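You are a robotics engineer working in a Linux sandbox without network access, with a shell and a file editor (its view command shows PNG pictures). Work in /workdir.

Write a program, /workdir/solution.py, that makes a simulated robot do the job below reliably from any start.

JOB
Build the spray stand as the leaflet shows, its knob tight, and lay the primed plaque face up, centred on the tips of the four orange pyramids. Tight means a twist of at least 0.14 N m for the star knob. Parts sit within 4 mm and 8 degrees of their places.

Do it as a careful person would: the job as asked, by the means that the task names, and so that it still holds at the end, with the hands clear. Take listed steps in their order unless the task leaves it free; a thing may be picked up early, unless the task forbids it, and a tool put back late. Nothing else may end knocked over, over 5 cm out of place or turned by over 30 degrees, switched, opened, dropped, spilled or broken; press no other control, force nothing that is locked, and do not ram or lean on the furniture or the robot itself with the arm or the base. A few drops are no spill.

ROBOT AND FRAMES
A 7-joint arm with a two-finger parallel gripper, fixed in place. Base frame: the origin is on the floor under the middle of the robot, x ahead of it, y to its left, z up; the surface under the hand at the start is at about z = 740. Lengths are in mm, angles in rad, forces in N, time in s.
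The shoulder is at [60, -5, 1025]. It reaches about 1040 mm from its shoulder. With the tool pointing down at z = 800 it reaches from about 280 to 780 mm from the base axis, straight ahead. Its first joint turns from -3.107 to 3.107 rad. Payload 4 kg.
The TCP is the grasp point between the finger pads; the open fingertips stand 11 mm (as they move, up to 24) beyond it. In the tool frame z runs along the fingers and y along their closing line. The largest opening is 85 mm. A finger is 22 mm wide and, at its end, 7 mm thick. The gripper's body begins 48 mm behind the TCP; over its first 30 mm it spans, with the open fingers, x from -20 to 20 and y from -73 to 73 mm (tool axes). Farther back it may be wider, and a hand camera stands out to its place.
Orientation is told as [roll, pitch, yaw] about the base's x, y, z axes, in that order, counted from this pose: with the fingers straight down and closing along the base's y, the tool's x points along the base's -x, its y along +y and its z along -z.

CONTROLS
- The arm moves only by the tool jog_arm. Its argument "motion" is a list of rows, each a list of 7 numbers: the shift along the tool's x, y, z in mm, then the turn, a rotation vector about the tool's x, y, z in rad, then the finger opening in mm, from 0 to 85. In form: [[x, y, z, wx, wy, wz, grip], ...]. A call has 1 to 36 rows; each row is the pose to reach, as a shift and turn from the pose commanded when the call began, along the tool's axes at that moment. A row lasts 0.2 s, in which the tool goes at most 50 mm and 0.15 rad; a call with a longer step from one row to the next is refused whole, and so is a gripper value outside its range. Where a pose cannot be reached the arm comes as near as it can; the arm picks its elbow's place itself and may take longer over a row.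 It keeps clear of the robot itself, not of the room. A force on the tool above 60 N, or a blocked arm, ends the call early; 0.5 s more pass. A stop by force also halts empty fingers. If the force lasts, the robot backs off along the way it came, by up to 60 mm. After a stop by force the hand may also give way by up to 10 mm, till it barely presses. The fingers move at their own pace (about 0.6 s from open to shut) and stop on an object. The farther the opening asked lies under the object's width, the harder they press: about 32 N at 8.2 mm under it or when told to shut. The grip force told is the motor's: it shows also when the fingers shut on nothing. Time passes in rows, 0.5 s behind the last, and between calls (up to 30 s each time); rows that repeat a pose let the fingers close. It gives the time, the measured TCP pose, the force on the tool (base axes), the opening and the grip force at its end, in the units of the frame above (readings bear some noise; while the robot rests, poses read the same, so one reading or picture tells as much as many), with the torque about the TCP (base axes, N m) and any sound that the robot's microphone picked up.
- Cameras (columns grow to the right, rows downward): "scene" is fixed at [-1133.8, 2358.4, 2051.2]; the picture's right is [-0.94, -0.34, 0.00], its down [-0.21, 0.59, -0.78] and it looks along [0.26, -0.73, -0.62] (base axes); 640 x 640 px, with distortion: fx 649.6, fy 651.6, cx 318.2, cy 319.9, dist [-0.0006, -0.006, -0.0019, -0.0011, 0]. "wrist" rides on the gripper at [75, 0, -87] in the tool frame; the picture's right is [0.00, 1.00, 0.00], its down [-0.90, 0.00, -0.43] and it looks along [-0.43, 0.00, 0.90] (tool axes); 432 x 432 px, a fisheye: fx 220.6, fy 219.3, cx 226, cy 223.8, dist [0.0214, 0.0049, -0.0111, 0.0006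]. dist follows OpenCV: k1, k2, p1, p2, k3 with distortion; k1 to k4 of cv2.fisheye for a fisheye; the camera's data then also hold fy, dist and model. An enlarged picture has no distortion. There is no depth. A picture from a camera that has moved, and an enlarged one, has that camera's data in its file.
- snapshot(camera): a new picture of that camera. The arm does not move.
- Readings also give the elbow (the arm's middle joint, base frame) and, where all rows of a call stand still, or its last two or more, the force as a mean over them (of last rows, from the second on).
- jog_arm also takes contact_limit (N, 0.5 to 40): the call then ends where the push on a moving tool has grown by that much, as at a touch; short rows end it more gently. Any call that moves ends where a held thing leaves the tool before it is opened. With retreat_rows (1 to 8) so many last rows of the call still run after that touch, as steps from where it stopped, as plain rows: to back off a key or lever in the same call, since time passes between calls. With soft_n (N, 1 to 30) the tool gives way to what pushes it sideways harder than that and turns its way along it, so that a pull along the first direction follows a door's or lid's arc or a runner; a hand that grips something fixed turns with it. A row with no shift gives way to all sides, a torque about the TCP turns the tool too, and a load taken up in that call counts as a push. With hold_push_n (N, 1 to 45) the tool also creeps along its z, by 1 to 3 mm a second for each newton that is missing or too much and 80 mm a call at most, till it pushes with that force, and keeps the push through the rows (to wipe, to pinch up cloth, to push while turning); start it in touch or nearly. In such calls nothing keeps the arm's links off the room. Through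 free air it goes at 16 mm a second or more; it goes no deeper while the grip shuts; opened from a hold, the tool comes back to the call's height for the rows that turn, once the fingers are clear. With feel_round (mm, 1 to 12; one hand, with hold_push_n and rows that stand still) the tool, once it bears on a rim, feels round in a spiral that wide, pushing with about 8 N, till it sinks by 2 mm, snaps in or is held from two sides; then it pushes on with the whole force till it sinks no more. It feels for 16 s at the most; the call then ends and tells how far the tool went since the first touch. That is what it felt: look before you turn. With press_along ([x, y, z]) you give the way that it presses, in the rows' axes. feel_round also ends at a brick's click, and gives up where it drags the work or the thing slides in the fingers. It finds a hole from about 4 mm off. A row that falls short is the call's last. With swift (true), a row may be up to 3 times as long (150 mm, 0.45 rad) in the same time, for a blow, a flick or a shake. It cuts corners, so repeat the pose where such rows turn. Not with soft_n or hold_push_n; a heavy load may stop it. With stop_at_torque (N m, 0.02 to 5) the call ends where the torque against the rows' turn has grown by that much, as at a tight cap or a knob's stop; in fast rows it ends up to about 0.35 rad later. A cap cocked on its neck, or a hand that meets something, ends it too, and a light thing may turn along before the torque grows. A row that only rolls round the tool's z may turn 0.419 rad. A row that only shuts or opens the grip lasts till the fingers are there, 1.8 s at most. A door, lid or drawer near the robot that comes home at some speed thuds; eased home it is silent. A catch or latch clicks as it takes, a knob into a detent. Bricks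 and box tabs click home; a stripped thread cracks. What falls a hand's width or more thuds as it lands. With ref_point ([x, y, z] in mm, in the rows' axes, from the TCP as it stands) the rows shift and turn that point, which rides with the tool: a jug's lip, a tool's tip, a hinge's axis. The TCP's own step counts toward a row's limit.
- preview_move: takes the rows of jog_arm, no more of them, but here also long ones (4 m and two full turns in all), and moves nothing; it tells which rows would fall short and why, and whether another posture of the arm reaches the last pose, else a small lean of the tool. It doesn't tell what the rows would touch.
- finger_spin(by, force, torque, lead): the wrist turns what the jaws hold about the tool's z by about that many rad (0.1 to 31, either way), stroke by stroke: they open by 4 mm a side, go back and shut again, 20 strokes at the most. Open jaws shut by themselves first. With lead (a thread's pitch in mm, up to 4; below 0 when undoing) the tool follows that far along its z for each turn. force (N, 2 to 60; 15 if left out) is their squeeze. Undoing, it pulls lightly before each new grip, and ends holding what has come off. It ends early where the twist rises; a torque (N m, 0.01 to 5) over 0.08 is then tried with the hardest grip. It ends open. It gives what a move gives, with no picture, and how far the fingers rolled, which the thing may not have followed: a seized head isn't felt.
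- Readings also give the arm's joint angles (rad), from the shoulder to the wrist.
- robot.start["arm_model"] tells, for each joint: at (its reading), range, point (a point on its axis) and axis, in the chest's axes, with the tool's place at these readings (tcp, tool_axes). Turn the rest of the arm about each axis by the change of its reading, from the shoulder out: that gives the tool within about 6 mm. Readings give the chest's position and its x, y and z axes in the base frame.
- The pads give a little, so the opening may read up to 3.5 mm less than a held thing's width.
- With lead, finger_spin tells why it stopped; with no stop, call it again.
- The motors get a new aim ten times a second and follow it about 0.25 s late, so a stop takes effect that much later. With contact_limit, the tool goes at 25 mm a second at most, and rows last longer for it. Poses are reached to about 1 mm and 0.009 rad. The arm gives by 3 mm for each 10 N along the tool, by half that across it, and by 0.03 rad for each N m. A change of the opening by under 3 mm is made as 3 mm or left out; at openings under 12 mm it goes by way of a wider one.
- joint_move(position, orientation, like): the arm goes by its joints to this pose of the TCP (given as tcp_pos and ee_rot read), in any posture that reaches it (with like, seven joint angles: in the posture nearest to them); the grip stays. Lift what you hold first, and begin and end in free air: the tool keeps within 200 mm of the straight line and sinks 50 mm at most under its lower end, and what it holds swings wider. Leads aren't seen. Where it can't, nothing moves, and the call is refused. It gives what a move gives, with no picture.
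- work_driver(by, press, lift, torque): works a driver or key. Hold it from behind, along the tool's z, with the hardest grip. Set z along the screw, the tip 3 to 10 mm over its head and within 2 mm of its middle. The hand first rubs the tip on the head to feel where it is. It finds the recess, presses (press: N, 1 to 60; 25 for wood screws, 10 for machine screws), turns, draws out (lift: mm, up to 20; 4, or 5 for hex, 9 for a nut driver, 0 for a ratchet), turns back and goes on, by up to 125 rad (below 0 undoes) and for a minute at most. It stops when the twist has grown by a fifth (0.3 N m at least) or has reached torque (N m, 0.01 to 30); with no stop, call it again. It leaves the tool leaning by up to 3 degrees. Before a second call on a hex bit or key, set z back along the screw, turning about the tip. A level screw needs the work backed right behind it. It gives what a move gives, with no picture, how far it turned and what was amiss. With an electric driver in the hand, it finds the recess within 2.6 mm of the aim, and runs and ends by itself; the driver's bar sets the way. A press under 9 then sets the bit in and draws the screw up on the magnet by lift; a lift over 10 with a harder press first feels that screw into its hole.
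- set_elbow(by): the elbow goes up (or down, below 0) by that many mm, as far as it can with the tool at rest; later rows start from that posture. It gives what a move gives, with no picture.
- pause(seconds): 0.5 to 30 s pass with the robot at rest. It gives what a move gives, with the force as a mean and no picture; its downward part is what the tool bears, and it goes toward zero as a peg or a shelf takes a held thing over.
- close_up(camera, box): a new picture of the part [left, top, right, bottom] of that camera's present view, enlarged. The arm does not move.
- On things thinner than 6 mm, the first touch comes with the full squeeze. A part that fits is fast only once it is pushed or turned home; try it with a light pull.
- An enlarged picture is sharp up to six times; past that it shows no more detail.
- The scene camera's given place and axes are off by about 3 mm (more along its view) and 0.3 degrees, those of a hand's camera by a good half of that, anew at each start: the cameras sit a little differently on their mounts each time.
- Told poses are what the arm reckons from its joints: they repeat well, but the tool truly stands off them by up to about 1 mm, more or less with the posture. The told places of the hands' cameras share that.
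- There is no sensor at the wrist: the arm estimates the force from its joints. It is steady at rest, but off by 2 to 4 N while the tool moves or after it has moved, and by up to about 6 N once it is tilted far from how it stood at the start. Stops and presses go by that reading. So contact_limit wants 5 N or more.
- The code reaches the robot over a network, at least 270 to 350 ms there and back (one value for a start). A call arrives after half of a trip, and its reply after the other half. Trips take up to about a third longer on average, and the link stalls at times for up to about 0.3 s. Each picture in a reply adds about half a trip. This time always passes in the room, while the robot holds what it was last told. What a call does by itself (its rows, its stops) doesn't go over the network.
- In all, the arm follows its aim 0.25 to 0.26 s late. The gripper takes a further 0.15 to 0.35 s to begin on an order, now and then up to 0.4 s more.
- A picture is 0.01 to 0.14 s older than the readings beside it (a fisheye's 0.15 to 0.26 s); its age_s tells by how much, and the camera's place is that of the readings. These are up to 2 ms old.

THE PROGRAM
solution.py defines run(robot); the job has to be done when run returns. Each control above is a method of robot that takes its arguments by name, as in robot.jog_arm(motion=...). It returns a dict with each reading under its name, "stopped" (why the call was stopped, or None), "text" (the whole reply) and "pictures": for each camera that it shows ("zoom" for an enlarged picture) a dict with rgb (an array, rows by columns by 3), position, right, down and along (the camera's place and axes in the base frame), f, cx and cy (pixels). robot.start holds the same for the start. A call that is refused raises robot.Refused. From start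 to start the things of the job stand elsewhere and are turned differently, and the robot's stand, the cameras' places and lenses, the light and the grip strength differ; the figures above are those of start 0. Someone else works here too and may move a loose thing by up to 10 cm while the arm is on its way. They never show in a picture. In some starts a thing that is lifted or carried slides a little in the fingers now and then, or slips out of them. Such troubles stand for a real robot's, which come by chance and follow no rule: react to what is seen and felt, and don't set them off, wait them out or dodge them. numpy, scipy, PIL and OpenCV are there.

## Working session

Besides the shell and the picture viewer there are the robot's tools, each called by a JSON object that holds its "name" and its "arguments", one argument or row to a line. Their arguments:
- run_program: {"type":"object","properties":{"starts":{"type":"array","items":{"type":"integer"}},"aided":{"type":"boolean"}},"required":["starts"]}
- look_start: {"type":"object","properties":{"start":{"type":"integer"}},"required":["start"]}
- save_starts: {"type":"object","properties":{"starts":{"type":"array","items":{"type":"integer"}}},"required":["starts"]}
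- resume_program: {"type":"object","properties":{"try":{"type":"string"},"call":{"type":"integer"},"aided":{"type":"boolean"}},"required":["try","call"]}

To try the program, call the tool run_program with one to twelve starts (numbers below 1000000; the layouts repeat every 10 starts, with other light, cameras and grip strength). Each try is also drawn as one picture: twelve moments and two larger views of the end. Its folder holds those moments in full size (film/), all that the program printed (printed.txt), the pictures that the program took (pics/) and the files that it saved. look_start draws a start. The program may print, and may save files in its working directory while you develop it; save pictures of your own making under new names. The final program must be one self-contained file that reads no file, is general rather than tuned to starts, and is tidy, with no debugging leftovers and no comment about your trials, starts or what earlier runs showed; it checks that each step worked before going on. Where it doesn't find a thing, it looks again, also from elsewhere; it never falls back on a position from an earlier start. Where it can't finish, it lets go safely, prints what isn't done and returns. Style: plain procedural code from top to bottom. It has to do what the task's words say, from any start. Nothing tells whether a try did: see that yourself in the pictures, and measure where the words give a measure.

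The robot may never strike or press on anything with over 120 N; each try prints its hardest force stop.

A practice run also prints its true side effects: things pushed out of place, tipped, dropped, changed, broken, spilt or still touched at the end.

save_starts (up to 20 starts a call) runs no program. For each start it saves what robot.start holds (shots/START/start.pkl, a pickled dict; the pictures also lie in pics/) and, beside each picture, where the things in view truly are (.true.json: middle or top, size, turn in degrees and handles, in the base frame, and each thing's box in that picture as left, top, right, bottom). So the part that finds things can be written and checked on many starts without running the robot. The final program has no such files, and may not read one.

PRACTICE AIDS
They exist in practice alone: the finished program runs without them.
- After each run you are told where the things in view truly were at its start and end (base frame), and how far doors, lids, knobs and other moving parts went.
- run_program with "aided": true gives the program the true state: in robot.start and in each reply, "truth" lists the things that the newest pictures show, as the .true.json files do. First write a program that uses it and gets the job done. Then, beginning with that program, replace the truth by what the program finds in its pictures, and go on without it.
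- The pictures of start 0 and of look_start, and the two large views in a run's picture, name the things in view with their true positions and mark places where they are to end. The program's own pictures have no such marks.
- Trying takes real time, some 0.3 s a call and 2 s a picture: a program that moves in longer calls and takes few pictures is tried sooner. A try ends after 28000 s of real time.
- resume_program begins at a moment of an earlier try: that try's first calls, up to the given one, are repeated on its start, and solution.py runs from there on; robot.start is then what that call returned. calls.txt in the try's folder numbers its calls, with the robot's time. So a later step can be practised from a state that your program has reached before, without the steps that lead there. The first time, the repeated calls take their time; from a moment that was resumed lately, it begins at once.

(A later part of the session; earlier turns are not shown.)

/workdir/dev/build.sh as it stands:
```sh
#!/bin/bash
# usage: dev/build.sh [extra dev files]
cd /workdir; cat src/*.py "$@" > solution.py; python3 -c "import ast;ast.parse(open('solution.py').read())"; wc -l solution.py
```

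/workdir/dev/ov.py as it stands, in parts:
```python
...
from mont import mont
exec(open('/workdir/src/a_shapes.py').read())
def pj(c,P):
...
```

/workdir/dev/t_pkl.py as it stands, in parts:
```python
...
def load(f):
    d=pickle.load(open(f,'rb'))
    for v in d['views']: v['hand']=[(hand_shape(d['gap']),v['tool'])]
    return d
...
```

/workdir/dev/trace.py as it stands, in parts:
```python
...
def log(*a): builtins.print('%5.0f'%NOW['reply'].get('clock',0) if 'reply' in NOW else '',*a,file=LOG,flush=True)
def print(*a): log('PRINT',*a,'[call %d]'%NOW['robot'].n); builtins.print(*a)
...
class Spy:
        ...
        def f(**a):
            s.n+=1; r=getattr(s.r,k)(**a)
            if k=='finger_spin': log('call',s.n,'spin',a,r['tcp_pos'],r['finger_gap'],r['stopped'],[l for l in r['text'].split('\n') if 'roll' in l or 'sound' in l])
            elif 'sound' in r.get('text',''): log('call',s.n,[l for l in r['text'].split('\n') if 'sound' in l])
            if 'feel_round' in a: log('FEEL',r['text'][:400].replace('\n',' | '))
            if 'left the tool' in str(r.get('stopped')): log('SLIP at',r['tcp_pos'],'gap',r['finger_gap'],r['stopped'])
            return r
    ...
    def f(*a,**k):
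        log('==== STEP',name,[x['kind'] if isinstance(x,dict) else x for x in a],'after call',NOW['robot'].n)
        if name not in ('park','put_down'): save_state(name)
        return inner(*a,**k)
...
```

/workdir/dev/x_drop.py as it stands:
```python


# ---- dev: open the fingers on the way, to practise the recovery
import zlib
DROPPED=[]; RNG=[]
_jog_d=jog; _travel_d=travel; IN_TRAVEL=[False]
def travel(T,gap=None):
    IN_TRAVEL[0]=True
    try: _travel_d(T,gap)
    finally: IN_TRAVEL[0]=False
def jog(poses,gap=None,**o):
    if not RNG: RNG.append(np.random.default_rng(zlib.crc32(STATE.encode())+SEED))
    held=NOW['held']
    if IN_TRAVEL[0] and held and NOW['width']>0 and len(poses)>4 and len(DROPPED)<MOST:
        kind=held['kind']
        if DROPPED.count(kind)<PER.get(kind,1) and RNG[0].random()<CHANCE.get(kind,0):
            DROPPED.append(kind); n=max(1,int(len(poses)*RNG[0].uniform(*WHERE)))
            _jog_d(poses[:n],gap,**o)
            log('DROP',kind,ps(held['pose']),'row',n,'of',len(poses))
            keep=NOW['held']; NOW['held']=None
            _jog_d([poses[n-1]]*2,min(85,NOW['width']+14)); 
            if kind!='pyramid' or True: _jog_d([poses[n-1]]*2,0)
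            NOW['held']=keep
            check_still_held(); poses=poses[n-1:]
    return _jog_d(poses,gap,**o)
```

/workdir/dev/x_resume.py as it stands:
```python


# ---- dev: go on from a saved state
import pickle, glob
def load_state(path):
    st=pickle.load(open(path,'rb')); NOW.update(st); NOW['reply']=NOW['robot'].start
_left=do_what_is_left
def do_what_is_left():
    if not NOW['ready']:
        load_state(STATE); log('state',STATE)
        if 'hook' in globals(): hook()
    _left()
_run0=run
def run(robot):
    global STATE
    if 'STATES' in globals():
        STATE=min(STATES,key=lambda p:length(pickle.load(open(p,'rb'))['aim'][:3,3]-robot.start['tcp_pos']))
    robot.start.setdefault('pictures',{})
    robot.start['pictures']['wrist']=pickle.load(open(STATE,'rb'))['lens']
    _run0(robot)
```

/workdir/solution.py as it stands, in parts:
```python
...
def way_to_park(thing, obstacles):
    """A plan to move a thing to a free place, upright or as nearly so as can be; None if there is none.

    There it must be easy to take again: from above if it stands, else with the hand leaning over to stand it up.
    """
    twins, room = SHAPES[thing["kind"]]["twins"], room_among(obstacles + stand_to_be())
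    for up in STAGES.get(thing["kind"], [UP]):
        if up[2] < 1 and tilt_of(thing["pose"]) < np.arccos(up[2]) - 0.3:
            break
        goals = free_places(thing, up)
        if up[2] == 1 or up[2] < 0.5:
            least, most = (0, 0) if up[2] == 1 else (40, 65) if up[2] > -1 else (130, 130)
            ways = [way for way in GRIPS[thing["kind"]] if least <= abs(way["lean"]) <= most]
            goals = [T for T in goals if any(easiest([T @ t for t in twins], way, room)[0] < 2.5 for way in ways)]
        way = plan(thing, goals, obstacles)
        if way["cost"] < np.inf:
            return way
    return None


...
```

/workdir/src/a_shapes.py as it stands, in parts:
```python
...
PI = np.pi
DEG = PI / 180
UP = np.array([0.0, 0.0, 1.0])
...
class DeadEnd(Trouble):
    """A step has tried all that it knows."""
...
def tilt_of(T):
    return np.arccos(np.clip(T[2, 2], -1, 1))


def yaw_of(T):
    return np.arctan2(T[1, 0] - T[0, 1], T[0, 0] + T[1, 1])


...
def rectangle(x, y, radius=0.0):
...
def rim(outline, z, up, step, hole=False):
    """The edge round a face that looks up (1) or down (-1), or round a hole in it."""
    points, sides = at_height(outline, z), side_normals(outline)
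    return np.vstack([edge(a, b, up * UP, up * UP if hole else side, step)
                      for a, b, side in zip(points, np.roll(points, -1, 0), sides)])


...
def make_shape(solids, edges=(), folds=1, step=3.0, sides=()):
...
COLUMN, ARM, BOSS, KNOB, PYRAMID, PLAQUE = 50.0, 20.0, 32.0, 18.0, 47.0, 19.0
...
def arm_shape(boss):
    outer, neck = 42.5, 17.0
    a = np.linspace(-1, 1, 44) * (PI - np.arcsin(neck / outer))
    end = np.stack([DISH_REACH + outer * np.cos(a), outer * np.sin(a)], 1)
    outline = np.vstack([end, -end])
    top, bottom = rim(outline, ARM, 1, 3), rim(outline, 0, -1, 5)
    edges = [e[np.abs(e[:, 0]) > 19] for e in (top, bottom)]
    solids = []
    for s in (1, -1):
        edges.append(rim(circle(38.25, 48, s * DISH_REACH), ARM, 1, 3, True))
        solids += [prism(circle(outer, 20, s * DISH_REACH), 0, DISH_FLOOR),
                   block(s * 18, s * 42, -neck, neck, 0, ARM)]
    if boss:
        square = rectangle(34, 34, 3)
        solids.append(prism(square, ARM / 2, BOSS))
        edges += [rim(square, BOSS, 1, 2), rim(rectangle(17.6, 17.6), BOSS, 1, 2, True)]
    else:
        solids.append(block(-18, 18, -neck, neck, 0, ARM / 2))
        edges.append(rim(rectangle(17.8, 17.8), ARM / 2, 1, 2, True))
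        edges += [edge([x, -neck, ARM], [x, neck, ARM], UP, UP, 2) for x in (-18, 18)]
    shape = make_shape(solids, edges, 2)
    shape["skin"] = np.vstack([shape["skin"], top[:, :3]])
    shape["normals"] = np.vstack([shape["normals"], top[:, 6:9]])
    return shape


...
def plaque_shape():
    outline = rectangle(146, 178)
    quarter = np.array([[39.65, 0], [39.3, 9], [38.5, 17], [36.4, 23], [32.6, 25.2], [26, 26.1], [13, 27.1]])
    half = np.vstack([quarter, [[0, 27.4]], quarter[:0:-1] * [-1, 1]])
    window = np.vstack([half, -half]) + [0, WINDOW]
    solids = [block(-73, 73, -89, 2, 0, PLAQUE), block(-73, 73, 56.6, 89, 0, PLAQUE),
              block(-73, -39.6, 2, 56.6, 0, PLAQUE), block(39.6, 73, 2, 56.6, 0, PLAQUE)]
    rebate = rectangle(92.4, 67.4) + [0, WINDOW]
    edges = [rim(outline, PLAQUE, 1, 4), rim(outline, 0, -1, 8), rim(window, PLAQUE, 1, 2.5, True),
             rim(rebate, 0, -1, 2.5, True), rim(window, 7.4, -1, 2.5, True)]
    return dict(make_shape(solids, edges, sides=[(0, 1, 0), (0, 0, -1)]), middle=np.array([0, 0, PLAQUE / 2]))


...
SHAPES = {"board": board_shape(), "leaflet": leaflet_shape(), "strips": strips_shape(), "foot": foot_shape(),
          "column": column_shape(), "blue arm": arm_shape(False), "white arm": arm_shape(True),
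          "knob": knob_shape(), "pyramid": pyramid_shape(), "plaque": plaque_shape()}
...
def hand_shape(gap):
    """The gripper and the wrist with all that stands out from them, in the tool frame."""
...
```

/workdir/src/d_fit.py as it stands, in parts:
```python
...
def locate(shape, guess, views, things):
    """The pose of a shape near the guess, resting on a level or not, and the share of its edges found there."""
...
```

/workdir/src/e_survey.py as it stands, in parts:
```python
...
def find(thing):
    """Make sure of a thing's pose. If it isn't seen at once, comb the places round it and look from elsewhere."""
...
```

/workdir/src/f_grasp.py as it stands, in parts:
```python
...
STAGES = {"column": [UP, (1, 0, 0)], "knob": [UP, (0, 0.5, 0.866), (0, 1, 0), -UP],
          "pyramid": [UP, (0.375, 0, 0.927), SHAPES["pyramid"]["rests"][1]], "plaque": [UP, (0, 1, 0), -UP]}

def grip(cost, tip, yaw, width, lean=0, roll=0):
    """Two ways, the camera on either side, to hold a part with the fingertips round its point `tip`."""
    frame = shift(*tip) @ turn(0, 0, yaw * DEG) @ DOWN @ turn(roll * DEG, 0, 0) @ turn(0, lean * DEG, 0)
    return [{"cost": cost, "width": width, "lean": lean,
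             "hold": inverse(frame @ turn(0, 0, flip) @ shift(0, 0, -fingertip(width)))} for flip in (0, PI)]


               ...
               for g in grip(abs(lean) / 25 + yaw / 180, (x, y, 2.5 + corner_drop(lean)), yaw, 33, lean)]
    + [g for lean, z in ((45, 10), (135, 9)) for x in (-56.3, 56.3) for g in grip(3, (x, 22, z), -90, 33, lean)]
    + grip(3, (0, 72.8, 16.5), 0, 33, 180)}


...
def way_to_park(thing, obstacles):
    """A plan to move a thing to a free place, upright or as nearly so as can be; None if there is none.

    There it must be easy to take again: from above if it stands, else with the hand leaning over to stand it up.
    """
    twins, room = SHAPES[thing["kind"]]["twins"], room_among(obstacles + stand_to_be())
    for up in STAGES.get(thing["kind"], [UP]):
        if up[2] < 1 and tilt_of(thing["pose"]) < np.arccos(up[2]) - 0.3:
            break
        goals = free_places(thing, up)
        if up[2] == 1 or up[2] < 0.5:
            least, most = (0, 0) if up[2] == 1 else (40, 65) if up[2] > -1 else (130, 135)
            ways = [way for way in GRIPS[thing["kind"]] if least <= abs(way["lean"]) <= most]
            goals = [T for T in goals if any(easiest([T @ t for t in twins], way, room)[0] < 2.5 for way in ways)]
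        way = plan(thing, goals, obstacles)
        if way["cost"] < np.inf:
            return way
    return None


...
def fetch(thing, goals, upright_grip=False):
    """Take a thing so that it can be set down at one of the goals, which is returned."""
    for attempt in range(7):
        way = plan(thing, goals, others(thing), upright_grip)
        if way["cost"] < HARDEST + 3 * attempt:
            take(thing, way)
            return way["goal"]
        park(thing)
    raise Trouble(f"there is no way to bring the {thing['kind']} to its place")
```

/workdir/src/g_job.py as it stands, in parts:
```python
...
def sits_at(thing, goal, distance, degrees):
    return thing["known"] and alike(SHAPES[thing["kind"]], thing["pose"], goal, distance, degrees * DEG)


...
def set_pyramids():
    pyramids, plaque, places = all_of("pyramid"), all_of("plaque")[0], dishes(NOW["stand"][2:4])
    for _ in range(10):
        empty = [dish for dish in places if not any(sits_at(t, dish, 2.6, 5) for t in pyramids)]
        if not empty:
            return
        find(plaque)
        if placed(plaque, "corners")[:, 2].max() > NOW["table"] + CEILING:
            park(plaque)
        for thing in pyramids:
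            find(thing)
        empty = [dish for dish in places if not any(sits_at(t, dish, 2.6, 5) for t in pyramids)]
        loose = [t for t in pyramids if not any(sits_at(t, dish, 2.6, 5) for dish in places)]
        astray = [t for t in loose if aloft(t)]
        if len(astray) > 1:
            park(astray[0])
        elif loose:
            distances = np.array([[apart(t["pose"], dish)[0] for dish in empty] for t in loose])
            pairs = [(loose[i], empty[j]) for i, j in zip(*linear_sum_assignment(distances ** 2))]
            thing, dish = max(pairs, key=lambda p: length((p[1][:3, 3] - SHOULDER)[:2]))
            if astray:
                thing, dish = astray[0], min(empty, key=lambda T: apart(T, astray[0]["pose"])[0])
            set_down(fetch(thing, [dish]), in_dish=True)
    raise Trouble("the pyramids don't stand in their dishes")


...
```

```bash
cd /workdir; python3 - <<'E'
def sub(p,old,new,n=1):
    s=open(p).read(); assert s.count(old)==n,(p,old,s.count(old)); open(p,'w').write(s.replace(old,new))
p='src/f_grasp.py'
sub(p,'''
    + [g for lean, z in ((45, 10), (135, 9)) for x in (-56.3, 56.3) for g in grip(3, (x, 22, z), -90, 33, lean)]
    + grip(3, (0, 72.8, 16.5), 0, 33, 180)}''','}')
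sub(p,', "plaque": [UP, (0, 1, 0), -UP]}','}')
sub(p,"else (130, 135)","else (130, 130)")
sub('src/a_shapes.py','sides=[(0, 1, 0), (0, 0, -1)]), middle=np.array([0, 0, PLAQUE','sides=[-UP]), middle=np.array([0, 0, PLAQUE')
sub('src/g_job.py','''    find(plaque)
    if not sits_at(plaque, goal, 2.4, 3):
        set_down''','''    find(plaque)
    if tilt_of(plaque["pose"]) > PI / 2:
        raise DeadEnd("the plaque lies face down")
    if not sits_at(plaque, goal, 2.4, 3):
        set_down''')
E
cat > /tmp/cfg.py <<'E'

STATE='/workdir/runs/024_start41/state_set_pyramids_151.pkl'
E
dev/build.sh dev/x_resume.py /tmp/cfg.py dev/trace.py; tail -3 runs/024_start41/calls.txt
```

```text
1784 solution.py
733 1686.0 s jog_arm
734 1686.3 s close_up
735 1700.1 s jog_arm
```

{"name": "resume_program", "arguments": {
  "try": "024_start41",
  "call": 734
}}

```text
start 41: the program ran to its end; ended at 1988 s after 149 calls; force stops 0; side effects: none; picture: runs/025_start41/film.png
truly, at the start (base frame, mm): square column middle [416.0, -354.0, 765.0], turned -171.0 degrees; blue cross arm middle [627.0, 205.0, 765.0], turned 0.0 degrees; white cross arm middle [627.0, 320.0, 771.0], turned 0.0 degrees; orange pyramid middle [552.0, 108.0, 778.0], turned 120.0 degrees; orange pyramid middle [512.0, -47.0, 778.0], turned -174.0 degrees; orange pyramid middle [709.0, -222.0, 778.0], turned 15.0 degrees; orange pyramid middle [747.0, -63.0, 778.0], turned -157.0 degrees; primed plaque middle [672.0, -360.0, 784.0], turned -90.0 degrees; star knob middle [436.0, -277.0, 749.0], turned 95.0 degrees; stand foot middle [627.0, -50.0, 807.0], turned -90.0 degrees; spray kit board middle [627.0, -50.0, 757.0], turned -90.0 degrees
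truly, at the end (base frame, mm): square column middle [628.0, -50.0, 790.0], turned 135.0 degrees; blue cross arm middle [627.0, -50.0, 825.0], turned -45.0 degrees; white cross arm middle [627.0, -50.0, 831.0], turned 45.0 degrees; orange pyramid middle [677.0, 7.0, 853.0], turned 150.0 degrees; orange pyramid middle [574.0, 12.0, 853.0], turned 29.0 degrees; orange pyramid middle [678.0, -107.0, 853.0], turned 151.0 degrees; orange pyramid middle [564.0, -107.0, 853.0], turned 150.0 degrees; primed plaque middle [707.0, -277.0, 776.0], turned 102.0 degrees; star knob middle [627.0, -50.0, 856.0], turned 132.0 degrees; stand foot middle [627.0, -50.0, 807.0], turned -90.0 degrees; spray kit board middle [627.0, -50.0, 757.0], turned -90.0 degrees; spray stand leaflet middle [928.0, -61.0, 873.0], turned -89.0 degrees
Setback: the plaque lies face down.
Setback: the plaque lies face down.
Setback: the plaque lies face down.
Setback: the plaque lies face down.
Not done: the plaque could not be put in place.
```

```bash
cd /workdir; grep -v "near_\|hold_\|cost inf" runs/025_start41/log.txt | grep -v "  jog.*gap [1-9].*None$" | cut -c1-170 | head -22
cat > /tmp/cfg.py <<'E'

STATES=['/workdir/runs/022_start48/state_slip_over_post_61.pkl','/workdir/runs/022_start43/state_slip_over_post_66.pkl','/workdir/runs/020_start35/state_slip_over_post_65.pkl']
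SEED=2; MOST=5; PER={'pyramid':2}; WHERE=(0.15,1.0)
CHANCE={'column':.6,'blue arm':.6,'white arm':.6,'knob':.9,'pyramid':.3,'plaque':0}
E
dev/build.sh dev/x_resume.py /tmp/cfg.py dev/x_drop.py dev/trace.py
```

```text
 1686 state /workdir/runs/024_start41/state_set_pyramids_151.pkl
 1686 ==== STEP set_pyramids [] after call 0
 1686 ==== STEP park ['pyramid'] after call 0
 1700   jog 1 None {'contact_limit': 8} err [ 0.6 -0.7  0.5] F [-0.9, 2.8, 0.9] gap 0.0 None
 1703   jog 4 None {'contact_limit': 8} err [ 0.3 -0.1  0.8] F [-0.6, 2.6, 1.6] gap 0.0 None
 1704   jog 2 None {'contact_limit': 8} err [ 0.7 -0.   0.7] F [-0.1, 2.0, 0.8] gap 0.0 None
 1713   jog 20 None {'contact_limit': 8} err [11.4 -0.7  4.1] F [0.3, 1.9, 1.1] gap 0.0 stopped in row 20: the force on the tool changed by as much as was ask
 1714   jog 2 None {'contact_limit': 8} err [ 3.  -1.2  3.9] F [3.3, 1.0, 5.4] gap 0.0 None
 1722 v001_locate_pyramid share 0.31 [489.0 -151.2 757.0 | yaw -58.5 tilt 102.3] d [ 22.4  16.2 -14.7] rot [12.9  1.3 -5.5] n 2 4s
 1732 v002_locate_pyramid share 0.33 [490.9 -126.6 751.8 | yaw 164.7 tilt 95.1] d [23.5  6.6 -2.1] rot [-100.6    9.7   59.8] n 2 4s
 1748 spot pyramid [('0.43', '[512.0 -148.0 753.1 | yaw 0.0 tilt 0.0]'), ('0.29', '[396.0 -432.0 753.1 | yaw 0.0 tilt 0.0]'), ('0.28', '[436.0 396.0 753.1 | yaw 0.0 tilt 
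 1756 v003_locate_pyramid share 0.72 [522.7 -158.6 776.0 | yaw -32.2 tilt 113.8] d [-3.2  1.3 -5.1] rot [ -47.6 -104.6  -20.8] n 2 1s
 1756 ==== STEP park ['pyramid'] after call 27
 1764   jog 1 None {'contact_limit': 8} err [-0.2  0.2 -0.7] F [-0.6, 1.5, 1.3] gap 0.0 None
 1766   jog 4 None {'contact_limit': 8} err [ 0.  -0.3 -0.1] F [-1.4, 1.2, 1.4] gap 0.0 None
 1767   jog 2 None {'contact_limit': 8} err [-0.2  0.  -0.1] F [-1.3, 1.6, 1.8] gap 0.0 None
 1772   jog 12 None {'contact_limit': 8} err [-0.8 -0.  -0.2] F [-1.2, 0.9, 0.3] gap 0.0 None
 1780 v004_locate_pyramid share 0.75 [504.5 -254.4 776.0 | yaw -35.2 tilt 113.8] d [-17.7   5.9  -0.1] rot [ 0. -0. -3.] n 2 1s
 1787 v005_locate_pyramid share 0.76 [504.6 -254.6 775.6 | yaw -35.2 tilt 113.8] d [ 0.  -0.2 -0.4] rot [-0.  0.  0.] n 2 1s
 1787 ==== STEP park ['pyramid'] after call 42
 1787 plan pyramid [504.6 -254.6 775.6 | yaw -35.2 tilt 113.8] cost 2.65 lean -110 w 14 29 29 goal [367.0 -309.7 760.1 | yaw -90.0 tilt 113.8] 0.1s
 1824 v009_locate_pyramid share 0.76 [366.1 -309.4 760.6 | yaw -90.5 tilt 113.8] d [-0.7 -0.5  0.7] rot [-0.   0.1 -0.4] n 2 1s
1811 solution.py
```

{"name": "resume_program", "arguments": {
  "try": "022_start48",
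  "call": 61
}}

```text
start 48: the program ran to its end; ended at 946 s after 346 calls; force stops 0; side effects: none; picture: runs/026_start48/film.png
truly, at the start (base frame, mm): square column middle [27.0, -643.0, 765.0], turned -111.0 degrees; blue cross arm middle [553.0, -405.0, 765.0], turned -45.0 degrees; white cross arm middle [634.0, -323.0, 771.0], turned -45.0 degrees; orange pyramid middle [431.0, -420.0, 778.0], turned 75.0 degrees; orange pyramid middle [161.0, -596.0, 778.0], turned 89.0 degrees; orange pyramid middle [435.0, -695.0, 778.0], turned -136.0 degrees; orange pyramid middle [507.0, -497.0, 778.0], turned 146.0 degrees; primed plaque middle [185.0, -836.0, 784.0], turned -135.0 degrees; star knob middle [17.0, -724.0, 764.0], turned -159.0 degrees; stand foot middle [373.0, -585.0, 807.0], turned -135.0 degrees; spray kit board middle [373.0, -585.0, 757.0], turned -135.0 degrees
truly, at the end (base frame, mm): square column middle [372.0, -585.0, 790.0], turned 0.0 degrees; blue cross arm middle [373.0, -585.0, 825.0], turned -90.0 degrees; white cross arm middle [373.0, -584.0, 831.0], turned 0.0 degrees; orange pyramid middle [369.0, -501.0, 853.0], turned 106.0 degrees; orange pyramid middle [368.0, -660.0, 853.0], turned 105.0 degrees; orange pyramid middle [290.0, -590.0, 853.0], turned -135.0 degrees; orange pyramid middle [449.0, -579.0, 853.0], turned 105.0 degrees; primed plaque middle [373.0, -585.0, 886.0], turned -135.0 degrees; star knob middle [373.0, -585.0, 856.0], turned -13.0 degrees; stand foot middle [373.0, -585.0, 807.0], turned -135.0 degrees; spray kit board middle [373.0, -585.0, 757.0], turned -135.0 degrees
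Setback: the column slipped in the fingers.
Setback: the blue arm slipped in the fingers.
Setback: the knob slipped in the fingers.
Setback: the pyramid is not where it was.
Setback: the pyramid slipped in the fingers.
Done: the stand is built, its knob is tight and the plaque lies on the pyramids.
```

{"name": "resume_program", "arguments": {
  "try": "022_start43",
  "call": 66
}}

```text
start 43: the program ran to its end; ended at 1108 s after 437 calls; force stops 0; side effects: none; picture: runs/027_start43/film.png
truly, at the start (base frame, mm): square column middle [490.0, -262.0, 780.0], turned -36.0 degrees; blue cross arm middle [627.0, 205.0, 765.0], turned 0.0 degrees; white cross arm middle [627.0, 320.0, 771.0], turned 0.0 degrees; orange pyramid middle [552.0, 108.0, 778.0], turned 120.0 degrees; orange pyramid middle [497.0, 16.0, 778.0], turned -2.0 degrees; orange pyramid middle [659.0, -198.0, 778.0], turned -103.0 degrees; orange pyramid middle [697.0, 83.0, 778.0], turned -39.0 degrees; primed plaque middle [672.0, -360.0, 784.0], turned -90.0 degrees; star knob middle [452.0, -334.0, 752.0], turned 70.0 degrees; stand foot middle [627.0, -50.0, 807.0], turned -90.0 degrees; spray kit board middle [627.0, -50.0, 757.0], turned -90.0 degrees
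truly, at the end (base frame, mm): square column middle [627.0, -50.0, 790.0], turned -45.0 degrees; blue cross arm middle [627.0, -50.0, 825.0], turned -45.0 degrees; white cross arm middle [627.0, -50.0, 831.0], turned 45.0 degrees; orange pyramid middle [572.0, -112.0, 853.0], turned -90.0 degrees; orange pyramid middle [573.0, 11.0, 853.0], turned 30.0 degrees; orange pyramid middle [687.0, -111.0, 853.0], turned -90.0 degrees; orange pyramid middle [687.0, 11.0, 853.0], turned 30.0 degrees; primed plaque middle [627.0, -50.0, 886.0], turned -90.0 degrees; star knob middle [627.0, -50.0, 856.0], turned -147.0 degrees; stand foot middle [627.0, -50.0, 807.0], turned -90.0 degrees; spray kit board middle [627.0, -50.0, 757.0], turned -90.0 degrees
truly, parts that move: brown carton right bottom flap turns from 90 (shut) to 0 (open) degrees: -0 at the start, -0 to -0 on the way, -0 at the end; brown carton back bottom flap turns from 90 (shut) to 0 (open) degrees: 0 at the start, 0 to 0 on the way, 0 at the end; brown carton front bottom flap turns from 90 (shut) to 0 (open) degrees: 0 at the start, 0 to 0 on the way, 0 at the end; brown carton left bottom flap turns from 90 (shut) to 0 (open) degrees: 0 at the start, 0 to 0 on the way, 0 at the end
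Setback: the white arm slipped in the fingers.
Setback: the knob slipped in the fingers.
Setback: the pyramid slipped in the fingers.
Setback: the pyramid slipped in the fingers.
Done: the stand is built, its knob is tight and the plaque lies on the pyramids.
```

```bash
cd /workdir; cat > dev/drops.sh <<'E'
#!/bin/bash
# after each DROP/SLIP: the setbacks and where the thing was found
for r in "$@"; do echo "== $r"; awk '/DROP|SLIP/{print; n=0; on=1; next} /PRINT Setback/&&!/slipped in/{print} /FEEL/{print $1,"FEEL"} on&&/locate/{ if(n++<'${N:-3}') print $1,$2,$4,$5,$6,$7,$10,$12} /STEP park/{print $1,$4,$5}' $r/log.txt | cut -c1-130; done
E
chmod +x dev/drops.sh; dev/drops.sh runs/026* runs/027*
cat > /tmp/cfg.py <<'E'

STATES=['/workdir/runs/022_start48/state_slip_over_post_61.pkl','/workdir/runs/022_start43/state_slip_over_post_66.pkl','/workdir/runs/020_start35/state_slip_over_post_65.pkl']
SEED=3; MOST=6; PER={'pyramid':2}; WHERE=(0.68,0.95)
CHANCE={'column':.7,'blue arm':.9,'white arm':.9,'knob':.9,'pyramid':.25,'plaque':0}
E
dev/build.sh dev/x_resume.py /tmp/cfg.py dev/x_drop.py dev/trace.py
```

```text
== runs/026_start48
  136 DROP column [297.4 -614.8 810.5 | yaw -74.2 tilt 0.2] row 16 of 26
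150 v002_locate_column 0.54 [310.1 -591.3 747.4 -48.4 87.1]
172 v003_locate_column 0.88 [259.2 -626.9 771.7 -71.8 90.0]
211 FEEL
234 v007_locate_column 0.86 [371.8 -585.3 790.9 0.3 0.0]
234 park ['pyramid']
  295 DROP blue arm [372.4 -585.4 888.5 | yaw 89.9 tilt 0.3] row 18 of 19
310 v012_locate_blue_arm 0.87 [372.9 -584.9 814.5 89.3 0.0]
318 v013_locate_pyramid 0.89 [432.7 -425.7 755.1 -45.0 0.0]
326 v014_locate_pyramid 0.87 [512.9 -497.9 755.5 26.5 0.0]
372 park ['knob']
  439 DROP knob [372.7 -584.8 876.5 | yaw -135.2 tilt 0.2] row 28 of 29
453 v023_locate_knob 0.84 [372.3 -584.9 854.9 -135.4 0.0]
659 v025_locate_knob 0.82 [372.1 -584.9 847.3 167.2 0.0]
668 v026_locate_blue_arm 0.91 [372.9 -584.7 814.7 89.5 0.0]
  687 PRINT Setback: the pyramid is not where it was. [call 204]
  844 DROP pyramid [428.7 -433.1 823.3 | yaw -162.8 tilt 0.1] row 4 of 12
858 v044_locate_pyramid 0.59 [462.8 -436.4 754.7 178.5 3.5]
868 v045_locate_pyramid 0.87 [463.2 -436.7 755.5 177.8 0.0]
900 v049_locate_pyramid 0.88 [373.2 -505.2 830.2 -134.4 0.0]
== runs/027_start43
163 park ['pyramid']
  261 DROP white arm [653.9 193.2 816.4 | yaw 14.6 tilt 0.4] row 10 of 26
276 v013_locate_white_arm 0.75 [654.1 193.3 755.7 15.0 0.0]
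284 v014_locate_pyramid 0.84 [557.3 105.2 755.5 -0.1 0.0]
291 v015_locate_pyramid 0.89 [691.2 84.2 755.2 -39.5 0.0]
  359 DROP knob [563.2 -205.7 805.8 | yaw -130.4 tilt 12.1] row 12 of 25
373 v021_locate_knob 0.33 [595.3 -173.7 799.6 -139.4 90.0]
396 v022_locate_knob 0.81 [607.6 -184.0 773.6 -122.4 180.0]
396 park ['knob']
433 v025_locate_knob 0.76 [395.0 -423.3 757.5 -164.9 90.0]
433 park ['knob']
  779 DROP pyramid [690.8 84.1 854.7 | yaw -39.3 tilt 0.1] row 4 of 19
797 v040_locate_pyramid 0.33 [702.6 103.0 789.3 -59.1 95.0]
821 v041_locate_pyramid 0.70 [714.6 108.8 776.3 52.3 113.8]
821 park ['pyramid']
  841 DROP pyramid [652.2 144.5 795.3 | yaw 166.0 tilt 114.9] row 5 of 21
854 v043_locate_pyramid 0.89 [556.9 105.2 755.0 -0.1 0.0]
861 v044_locate_pyramid 0.73 [654.9 154.7 775.9 160.4 113.8]
861 park ['pyramid']
900 v048_locate_pyramid 0.70 [385.7 233.2 761.2 -90.4 113.8]
900 park ['pyramid']
1811 solution.py
```

{"name": "resume_program", "arguments": {
  "try": "022_start43",
  "call": 66
}}

```text
start 43: the program ran to its end; ended at 1645 s after 613 calls; force stops 0; side effects: none; picture: runs/028_start43/film.png
truly, at the start (base frame, mm): square column middle [490.0, -262.0, 780.0], turned -36.0 degrees; blue cross arm middle [627.0, 205.0, 765.0], turned 0.0 degrees; white cross arm middle [627.0, 320.0, 771.0], turned 0.0 degrees; orange pyramid middle [552.0, 108.0, 778.0], turned 120.0 degrees; orange pyramid middle [497.0, 16.0, 778.0], turned -2.0 degrees; orange pyramid middle [659.0, -198.0, 778.0], turned -103.0 degrees; orange pyramid middle [697.0, 83.0, 778.0], turned -39.0 degrees; primed plaque middle [672.0, -360.0, 784.0], turned -90.0 degrees; star knob middle [452.0, -334.0, 752.0], turned 70.0 degrees; stand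 foot middle [627.0, -50.0, 807.0], turned -90.0 degrees; spray kit board middle [627.0, -50.0, 757.0], turned -90.0 degrees
truly, at the end (base frame, mm): square column middle [627.0, -49.0, 790.0], turned -45.0 degrees; blue cross arm middle [684.0, 52.0, 766.0], turned -32.0 degrees; white cross arm middle [627.0, 320.0, 771.0], turned 0.0 degrees; orange pyramid middle [543.0, 114.0, 778.0], turned 127.0 degrees; orange pyramid middle [408.0, 417.0, 764.0], turned 60.0 degrees; orange pyramid middle [659.0, -198.0, 778.0], turned -103.0 degrees; orange pyramid middle [706.0, 94.0, 778.0], turned -50.0 degrees; primed plaque middle [672.0, -360.0, 784.0], turned -90.0 degrees; star knob middle [452.0, -334.0, 752.0], turned 70.0 degrees; stand foot middle [627.0, -50.0, 807.0], turned -90.0 degrees; spray kit board middle [627.0, -50.0, 757.0], turned -90.0 degrees
truly, parts that move: brown carton left bottom flap turns from 90 (shut) to 0 (open) degrees: 0 at the start, 0 to 0 on the way, 0 at the end; brown carton front bottom flap turns from 90 (shut) to 0 (open) degrees: 0 at the start, 0 to 0 on the way, 0 at the end; brown carton back bottom flap turns from 90 (shut) to 0 (open) degrees: 0 at the start, 0 to 0 on the way, 0 at the end; brown carton right bottom flap turns from 90 (shut) to 0 (open) degrees: -0 at the start, -0 to -0 on the way, -0 at the end
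Setback: the blue arm slipped in the fingers.
Setback: the blue arm was not found.
Setback: the blue arm was not found.
Setback: the blue arm was not found.
Setback: the blue arm was not found.
Not done: the blue arm, the white arm, the knob, the pyramids, the plaque could not be put in place.
```

{"name": "resume_program", "arguments": {
  "try": "022_start48",
  "call": 61
}}

```text
start 48: the program ran to its end; ended at 1629 s after 637 calls; force stops 0; side effects: none; picture: runs/029_start48/film.png
truly, at the start (base frame, mm): square column middle [27.0, -643.0, 765.0], turned -111.0 degrees; blue cross arm middle [553.0, -405.0, 765.0], turned -45.0 degrees; white cross arm middle [634.0, -323.0, 771.0], turned -45.0 degrees; orange pyramid middle [431.0, -420.0, 778.0], turned 75.0 degrees; orange pyramid middle [161.0, -596.0, 778.0], turned 89.0 degrees; orange pyramid middle [435.0, -695.0, 778.0], turned -136.0 degrees; orange pyramid middle [507.0, -497.0, 778.0], turned 146.0 degrees; primed plaque middle [185.0, -836.0, 784.0], turned -135.0 degrees; star knob middle [17.0, -724.0, 764.0], turned -159.0 degrees; stand foot middle [373.0, -585.0, 807.0], turned -135.0 degrees; spray kit board middle [373.0, -585.0, 757.0], turned -135.0 degrees
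truly, at the end (base frame, mm): square column middle [372.0, -585.0, 790.0], turned -92.0 degrees; blue cross arm middle [430.0, -583.0, 775.0], turned -82.0 degrees; white cross arm middle [634.0, -323.0, 771.0], turned -45.0 degrees; orange pyramid middle [431.0, -420.0, 778.0], turned 75.0 degrees; orange pyramid middle [161.0, -596.0, 778.0], turned 89.0 degrees; orange pyramid middle [75.0, -549.0, 764.0], turned -135.0 degrees; orange pyramid middle [507.0, -497.0, 778.0], turned 146.0 degrees; primed plaque middle [185.0, -836.0, 784.0], turned -135.0 degrees; star knob middle [17.0, -724.0, 764.0], turned -159.0 degrees; stand foot middle [373.0, -585.0, 807.0], turned -135.0 degrees; spray kit board middle [373.0, -585.0, 757.0], turned -135.0 degrees
Setback: the column slipped in the fingers.
Setback: the blue arm slipped in the fingers.
Setback: the blue arm was not found.
Setback: the blue arm was not found.
Setback: the blue arm was not found.
Setback: the blue arm was not found.
Not done: the blue arm, the white arm, the knob, the pyramids, the plaque could not be put in place.
```

```bash
cd /workdir; N=7 dev/drops.sh runs/028* runs/029*; grep "spot blue" runs/02[89]*/log.txt | cut -c1-200 | awk 'NR<=2 || NR==13'; python3 - <<'E'
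import cv2,glob,numpy as np
R=[]
for r in ('028_start43','029_start48'):
    fs=sorted(glob.glob('/workdir/runs/%s/v*locate_blue_arm.jpg'%r)); print([f[-24:-20] for f in fs[:4]])
    R.append(np.hstack([cv2.imread(fs[0])[:,:864],cv2.imread(fs[2])[:,:432]]))
cv2.imwrite('/tmp/a.png',np.vstack(R))
E
```

```text
== runs/028_start43
163 park ['pyramid']
  221 DROP blue arm [633.8 -19.7 889.1 | yaw -39.6 tilt 0.2] row 16 of 20
236 v009_locate_blue_arm 0.10 [601.9 -19.6 772.6 -45.0 52.3]
262 v010_locate_blue_arm 0.40 [684.2 51.9 756.3 -32.5 0.5]
271 v011_locate_blue_arm 0.35 [683.9 52.1 758.0 -32.8 1.2]
280 v012_locate_blue_arm 0.24 [634.6 18.2 743.0 -76.7 9.4]
291 v013_locate_pyramid 0.88 [657.4 -192.6 756.5 16.8 0.0]
301 v014_locate_pyramid 0.70 [548.9 111.2 755.3 7.0 0.0]
326 v015_locate_blue_arm 0.13 [615.0 -42.9 790.5 -28.4 49.9]
  596 PRINT Setback: the blue arm was not found. [call 202]
  943 PRINT Setback: the blue arm was not found. [call 339]
 1299 PRINT Setback: the blue arm was not found. [call 475]
 1639 PRINT Setback: the blue arm was not found. [call 612]
== runs/029_start48
  138 DROP column [362.7 -590.6 904.0 | yaw -87.7 tilt 0.2] row 23 of 26
153 v002_locate_column 0.86 [344.8 -616.6 781.8 -55.3 90.0]
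159 v003_locate_column 0.85 [344.3 -616.4 782.4 -55.2 90.0]
159 park ['column']
203 v006_locate_column 0.88 [76.3 -543.6 757.3 -134.7 90.0]
251 v010_locate_column 0.90 [373.3 -584.2 789.8 -0.1 0.0]
251 park ['pyramid']
292 v013_locate_pyramid 0.87 [76.3 -543.2 739.6 -15.3 0.0]
  313 DROP blue arm [385.3 -575.7 889.9 | yaw 92.8 tilt 0.2] row 17 of 20
329 v015_locate_blue_arm 0.14 [371.9 -604.8 786.0 90.9 47.8]
341 v016_locate_blue_arm 0.16 [390.2 -564.8 742.8 74.2 36.2]
363 v017_locate_blue_arm 0.43 [430.1 -582.7 764.7 98.4 0.0]
372 v018_locate_blue_arm 0.18 [403.7 -562.0 730.2 82.9 39.3]
382 v019_locate_blue_arm 0.24 [469.5 -736.8 765.3 110.2 0.0]
393 v020_locate_pyramid 0.88 [433.0 -425.8 755.4 -45.0 0.3]
401 v021_locate_pyramid 0.89 [513.0 -497.5 754.8 26.4 0.0]
  650 PRINT Setback: the blue arm was not found. [call 240]
  974 PRINT Setback: the blue arm was not found. [call 372]
 1297 PRINT Setback: the blue arm was not found. [call 504]
 1623 PRINT Setback: the blue arm was not found. [call 636]
runs/028_start43/log.txt:  253 spot blue arm [('0.80', '[684.0 52.0 755.0 | yaw 145.0 tilt 0.0]'), ('0.29', '[652.0 76.0 755.0 | yaw 140.0 tilt 0.0]'), ('0.29', '[636.0 20.0 755.0 | yaw 105.0 tilt 0.0
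runs/028_start43/log.txt:  339 spot blue arm [('0.80', '[684.0 52.0 755.0 | yaw 145.0 tilt 0.0]'), ('0.29', '[652.0 76.0 755.0 | yaw 140.0 tilt 0.0]'), ('0.29', '[636.0 20.0 755.0 | yaw 105.0 tilt 0.0
runs/028_start43/log.txt: 1326 spot blue arm [('0.80', '[684.0 52.0 755.0 | yaw 145.0 tilt 0.0]'), ('0.29', '[652.0 76.0 755.0 | yaw 140.0 tilt 0.0]'), ('0.29', '[636.0 20.0 755.0 | yaw 105.0 tilt 0.0
['v009', 'v010', 'v011', 'v012']
['v015', 'v016', 'v017', 'v018']
```

View /tmp/a.png

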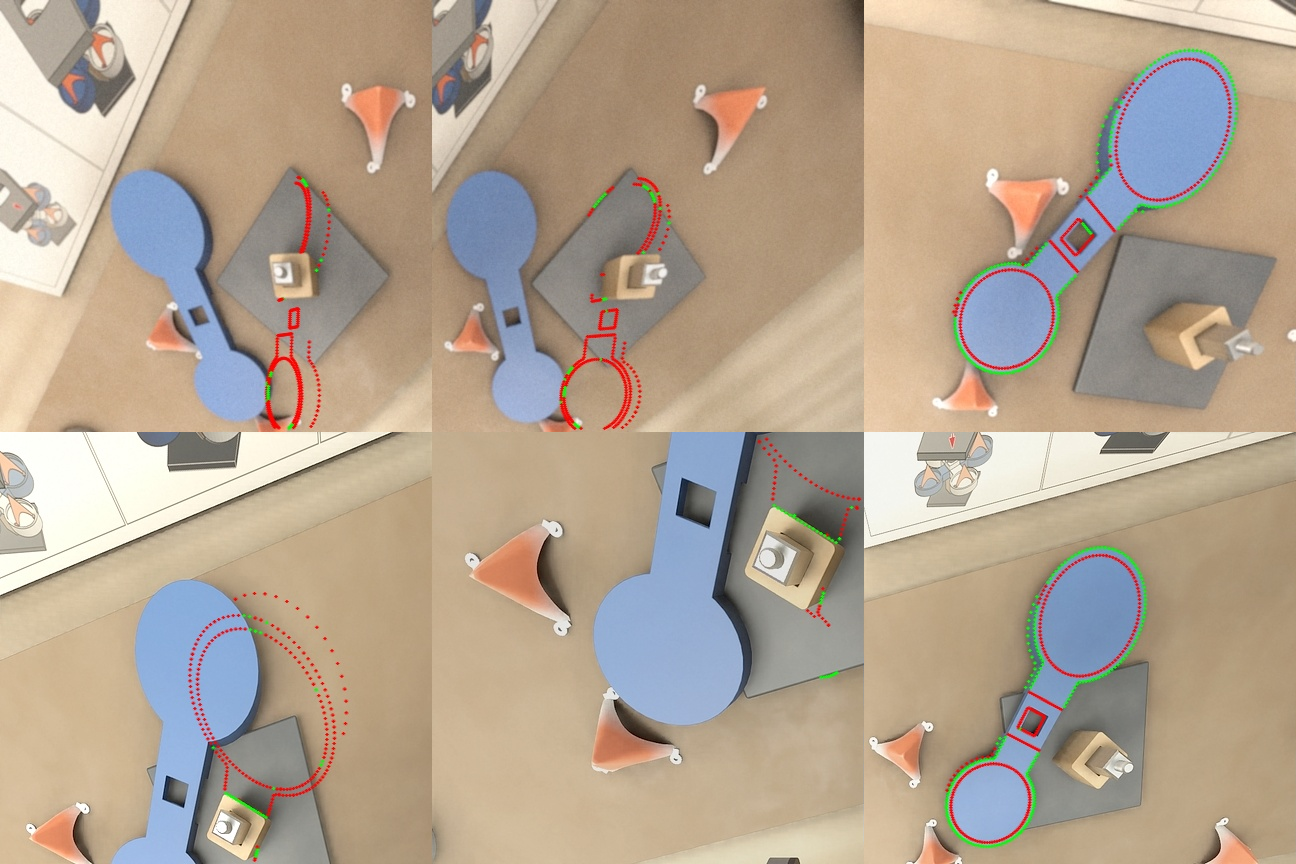

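```bash
cd /workdir; python3 - <<'E'
def sub(p,old,new,n=1):
    s=open(p).read(); assert s.count(old)==n,(p,old,s.count(old)); open(p,'w').write(s.replace(old,new))
sub('src/a_shapes.py','''    edges = [e[np.abs(e[:, 0]) > 19] for e in (top, bottom)]
''','''    edges = [e[np.abs(e[:, 0]) > 19] for e in (top, bottom)]
    edges.append(rim(rectangle(17.8, 17.8), boss * ARM / 2, -1, 2, True))
''')
sub('src/a_shapes.py','shape = make_shape(solids, edges, 2)\n','shape = make_shape(solids, edges, 2, sides=[-UP])\n')
sub('src/g_job.py','''    if tilt_of(plaque["pose"]) > PI / 2:
        raise DeadEnd("the plaque lies face down")
''','')
sub('src/f_grasp.py','''    for attempt in range(7):
''','''    if thing["kind"] not in STAGES and tilt_of(thing["pose"]) > PI / 2:
        raise DeadEnd(f"the {thing['kind']} lies upside down")
    for attempt in range(7):
''')
E
cat > /tmp/t_pl.py <<'E'
import sys; sys.path.insert(0,'/workdir/dev')
from lib import *
for f in glob.glob('/workdir/runs/028_start43/v010*.pkl')+glob.glob('/workdir/runs/029_start48/v017*.pkl')+sorted(glob.glob('/workdir/runs/022_start4[18]/v*_locate_*arm.pkl')):
    d=pickle.load(open(f,'rb')); views=d['views']
    for v in views: v['hand']=[(hand_shape(d['gap']),v['tool'])]
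    t=time.time(); T,q=locate(SHAPES[d['kind']],d['guess'],views,d['things']); print(f[-40:],round(q,2),T[:3,3],round(tilt_of(T)/DEG,1),round(yaw_of(T)/DEG,1),round(time.time()-t))
E
python3 /tmp/t_pl.py
```

```text
uns/028_start43/v010_locate_blue_arm.pkl 0.72 [684.1   51.97 776.5 ] 180.0 39.8 1
uns/029_start48/v017_locate_blue_arm.pkl 0.83 [ 430.11 -582.73  784.7 ] 180.0 59.6 1
uns/022_start41/v009_locate_blue_arm.pkl 0.91 [628.11 205.24 754.76] 0.0 0.1 2
ns/022_start41/v010_locate_white_arm.pkl 0.91 [628.17 320.46 754.49] 0.0 0.1 2
uns/022_start41/v024_locate_blue_arm.pkl 0.79 [627.13 -51.41 815.05] 0.0 -44.8 2
ns/022_start41/v028_locate_white_arm.pkl 0.9 [627.98 -48.59 815.08] 0.0 45.6 3
uns/022_start41/v033_locate_blue_arm.pkl 0.8 [627.48 -50.35 814.98] 0.0 -45.9 3
ns/022_start41/v034_locate_white_arm.pkl 0.93 [627.58 -49.68 814.7 ] 0.0 45.5 2
uns/022_start48/v009_locate_blue_arm.pkl 0.96 [ 552.99 -404.25  754.65] 0.0 135.0 2
ns/022_start48/v010_locate_white_arm.pkl 0.91 [ 634.23 -323.08  754.19] 0.0 135.0 2
uns/022_start48/v024_locate_blue_arm.pkl 0.9 [ 372.7  -585.4   814.77] 0.0 89.7 2
ns/022_start48/v028_locate_white_arm.pkl 0.96 [ 371.87 -585.18  814.43] 0.0 179.5 2
uns/022_start48/v036_locate_blue_arm.pkl 0.88 [ 372.26 -585.31  814.48] 0.0 89.9 2
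ns/022_start48/v037_locate_white_arm.pkl 0.91 [ 372.05 -585.25  814.34] 0.0 179.5 2
```

```bash
cd /workdir; dev/build.sh dev/trace.py
```

```text
1763 solution.py
```

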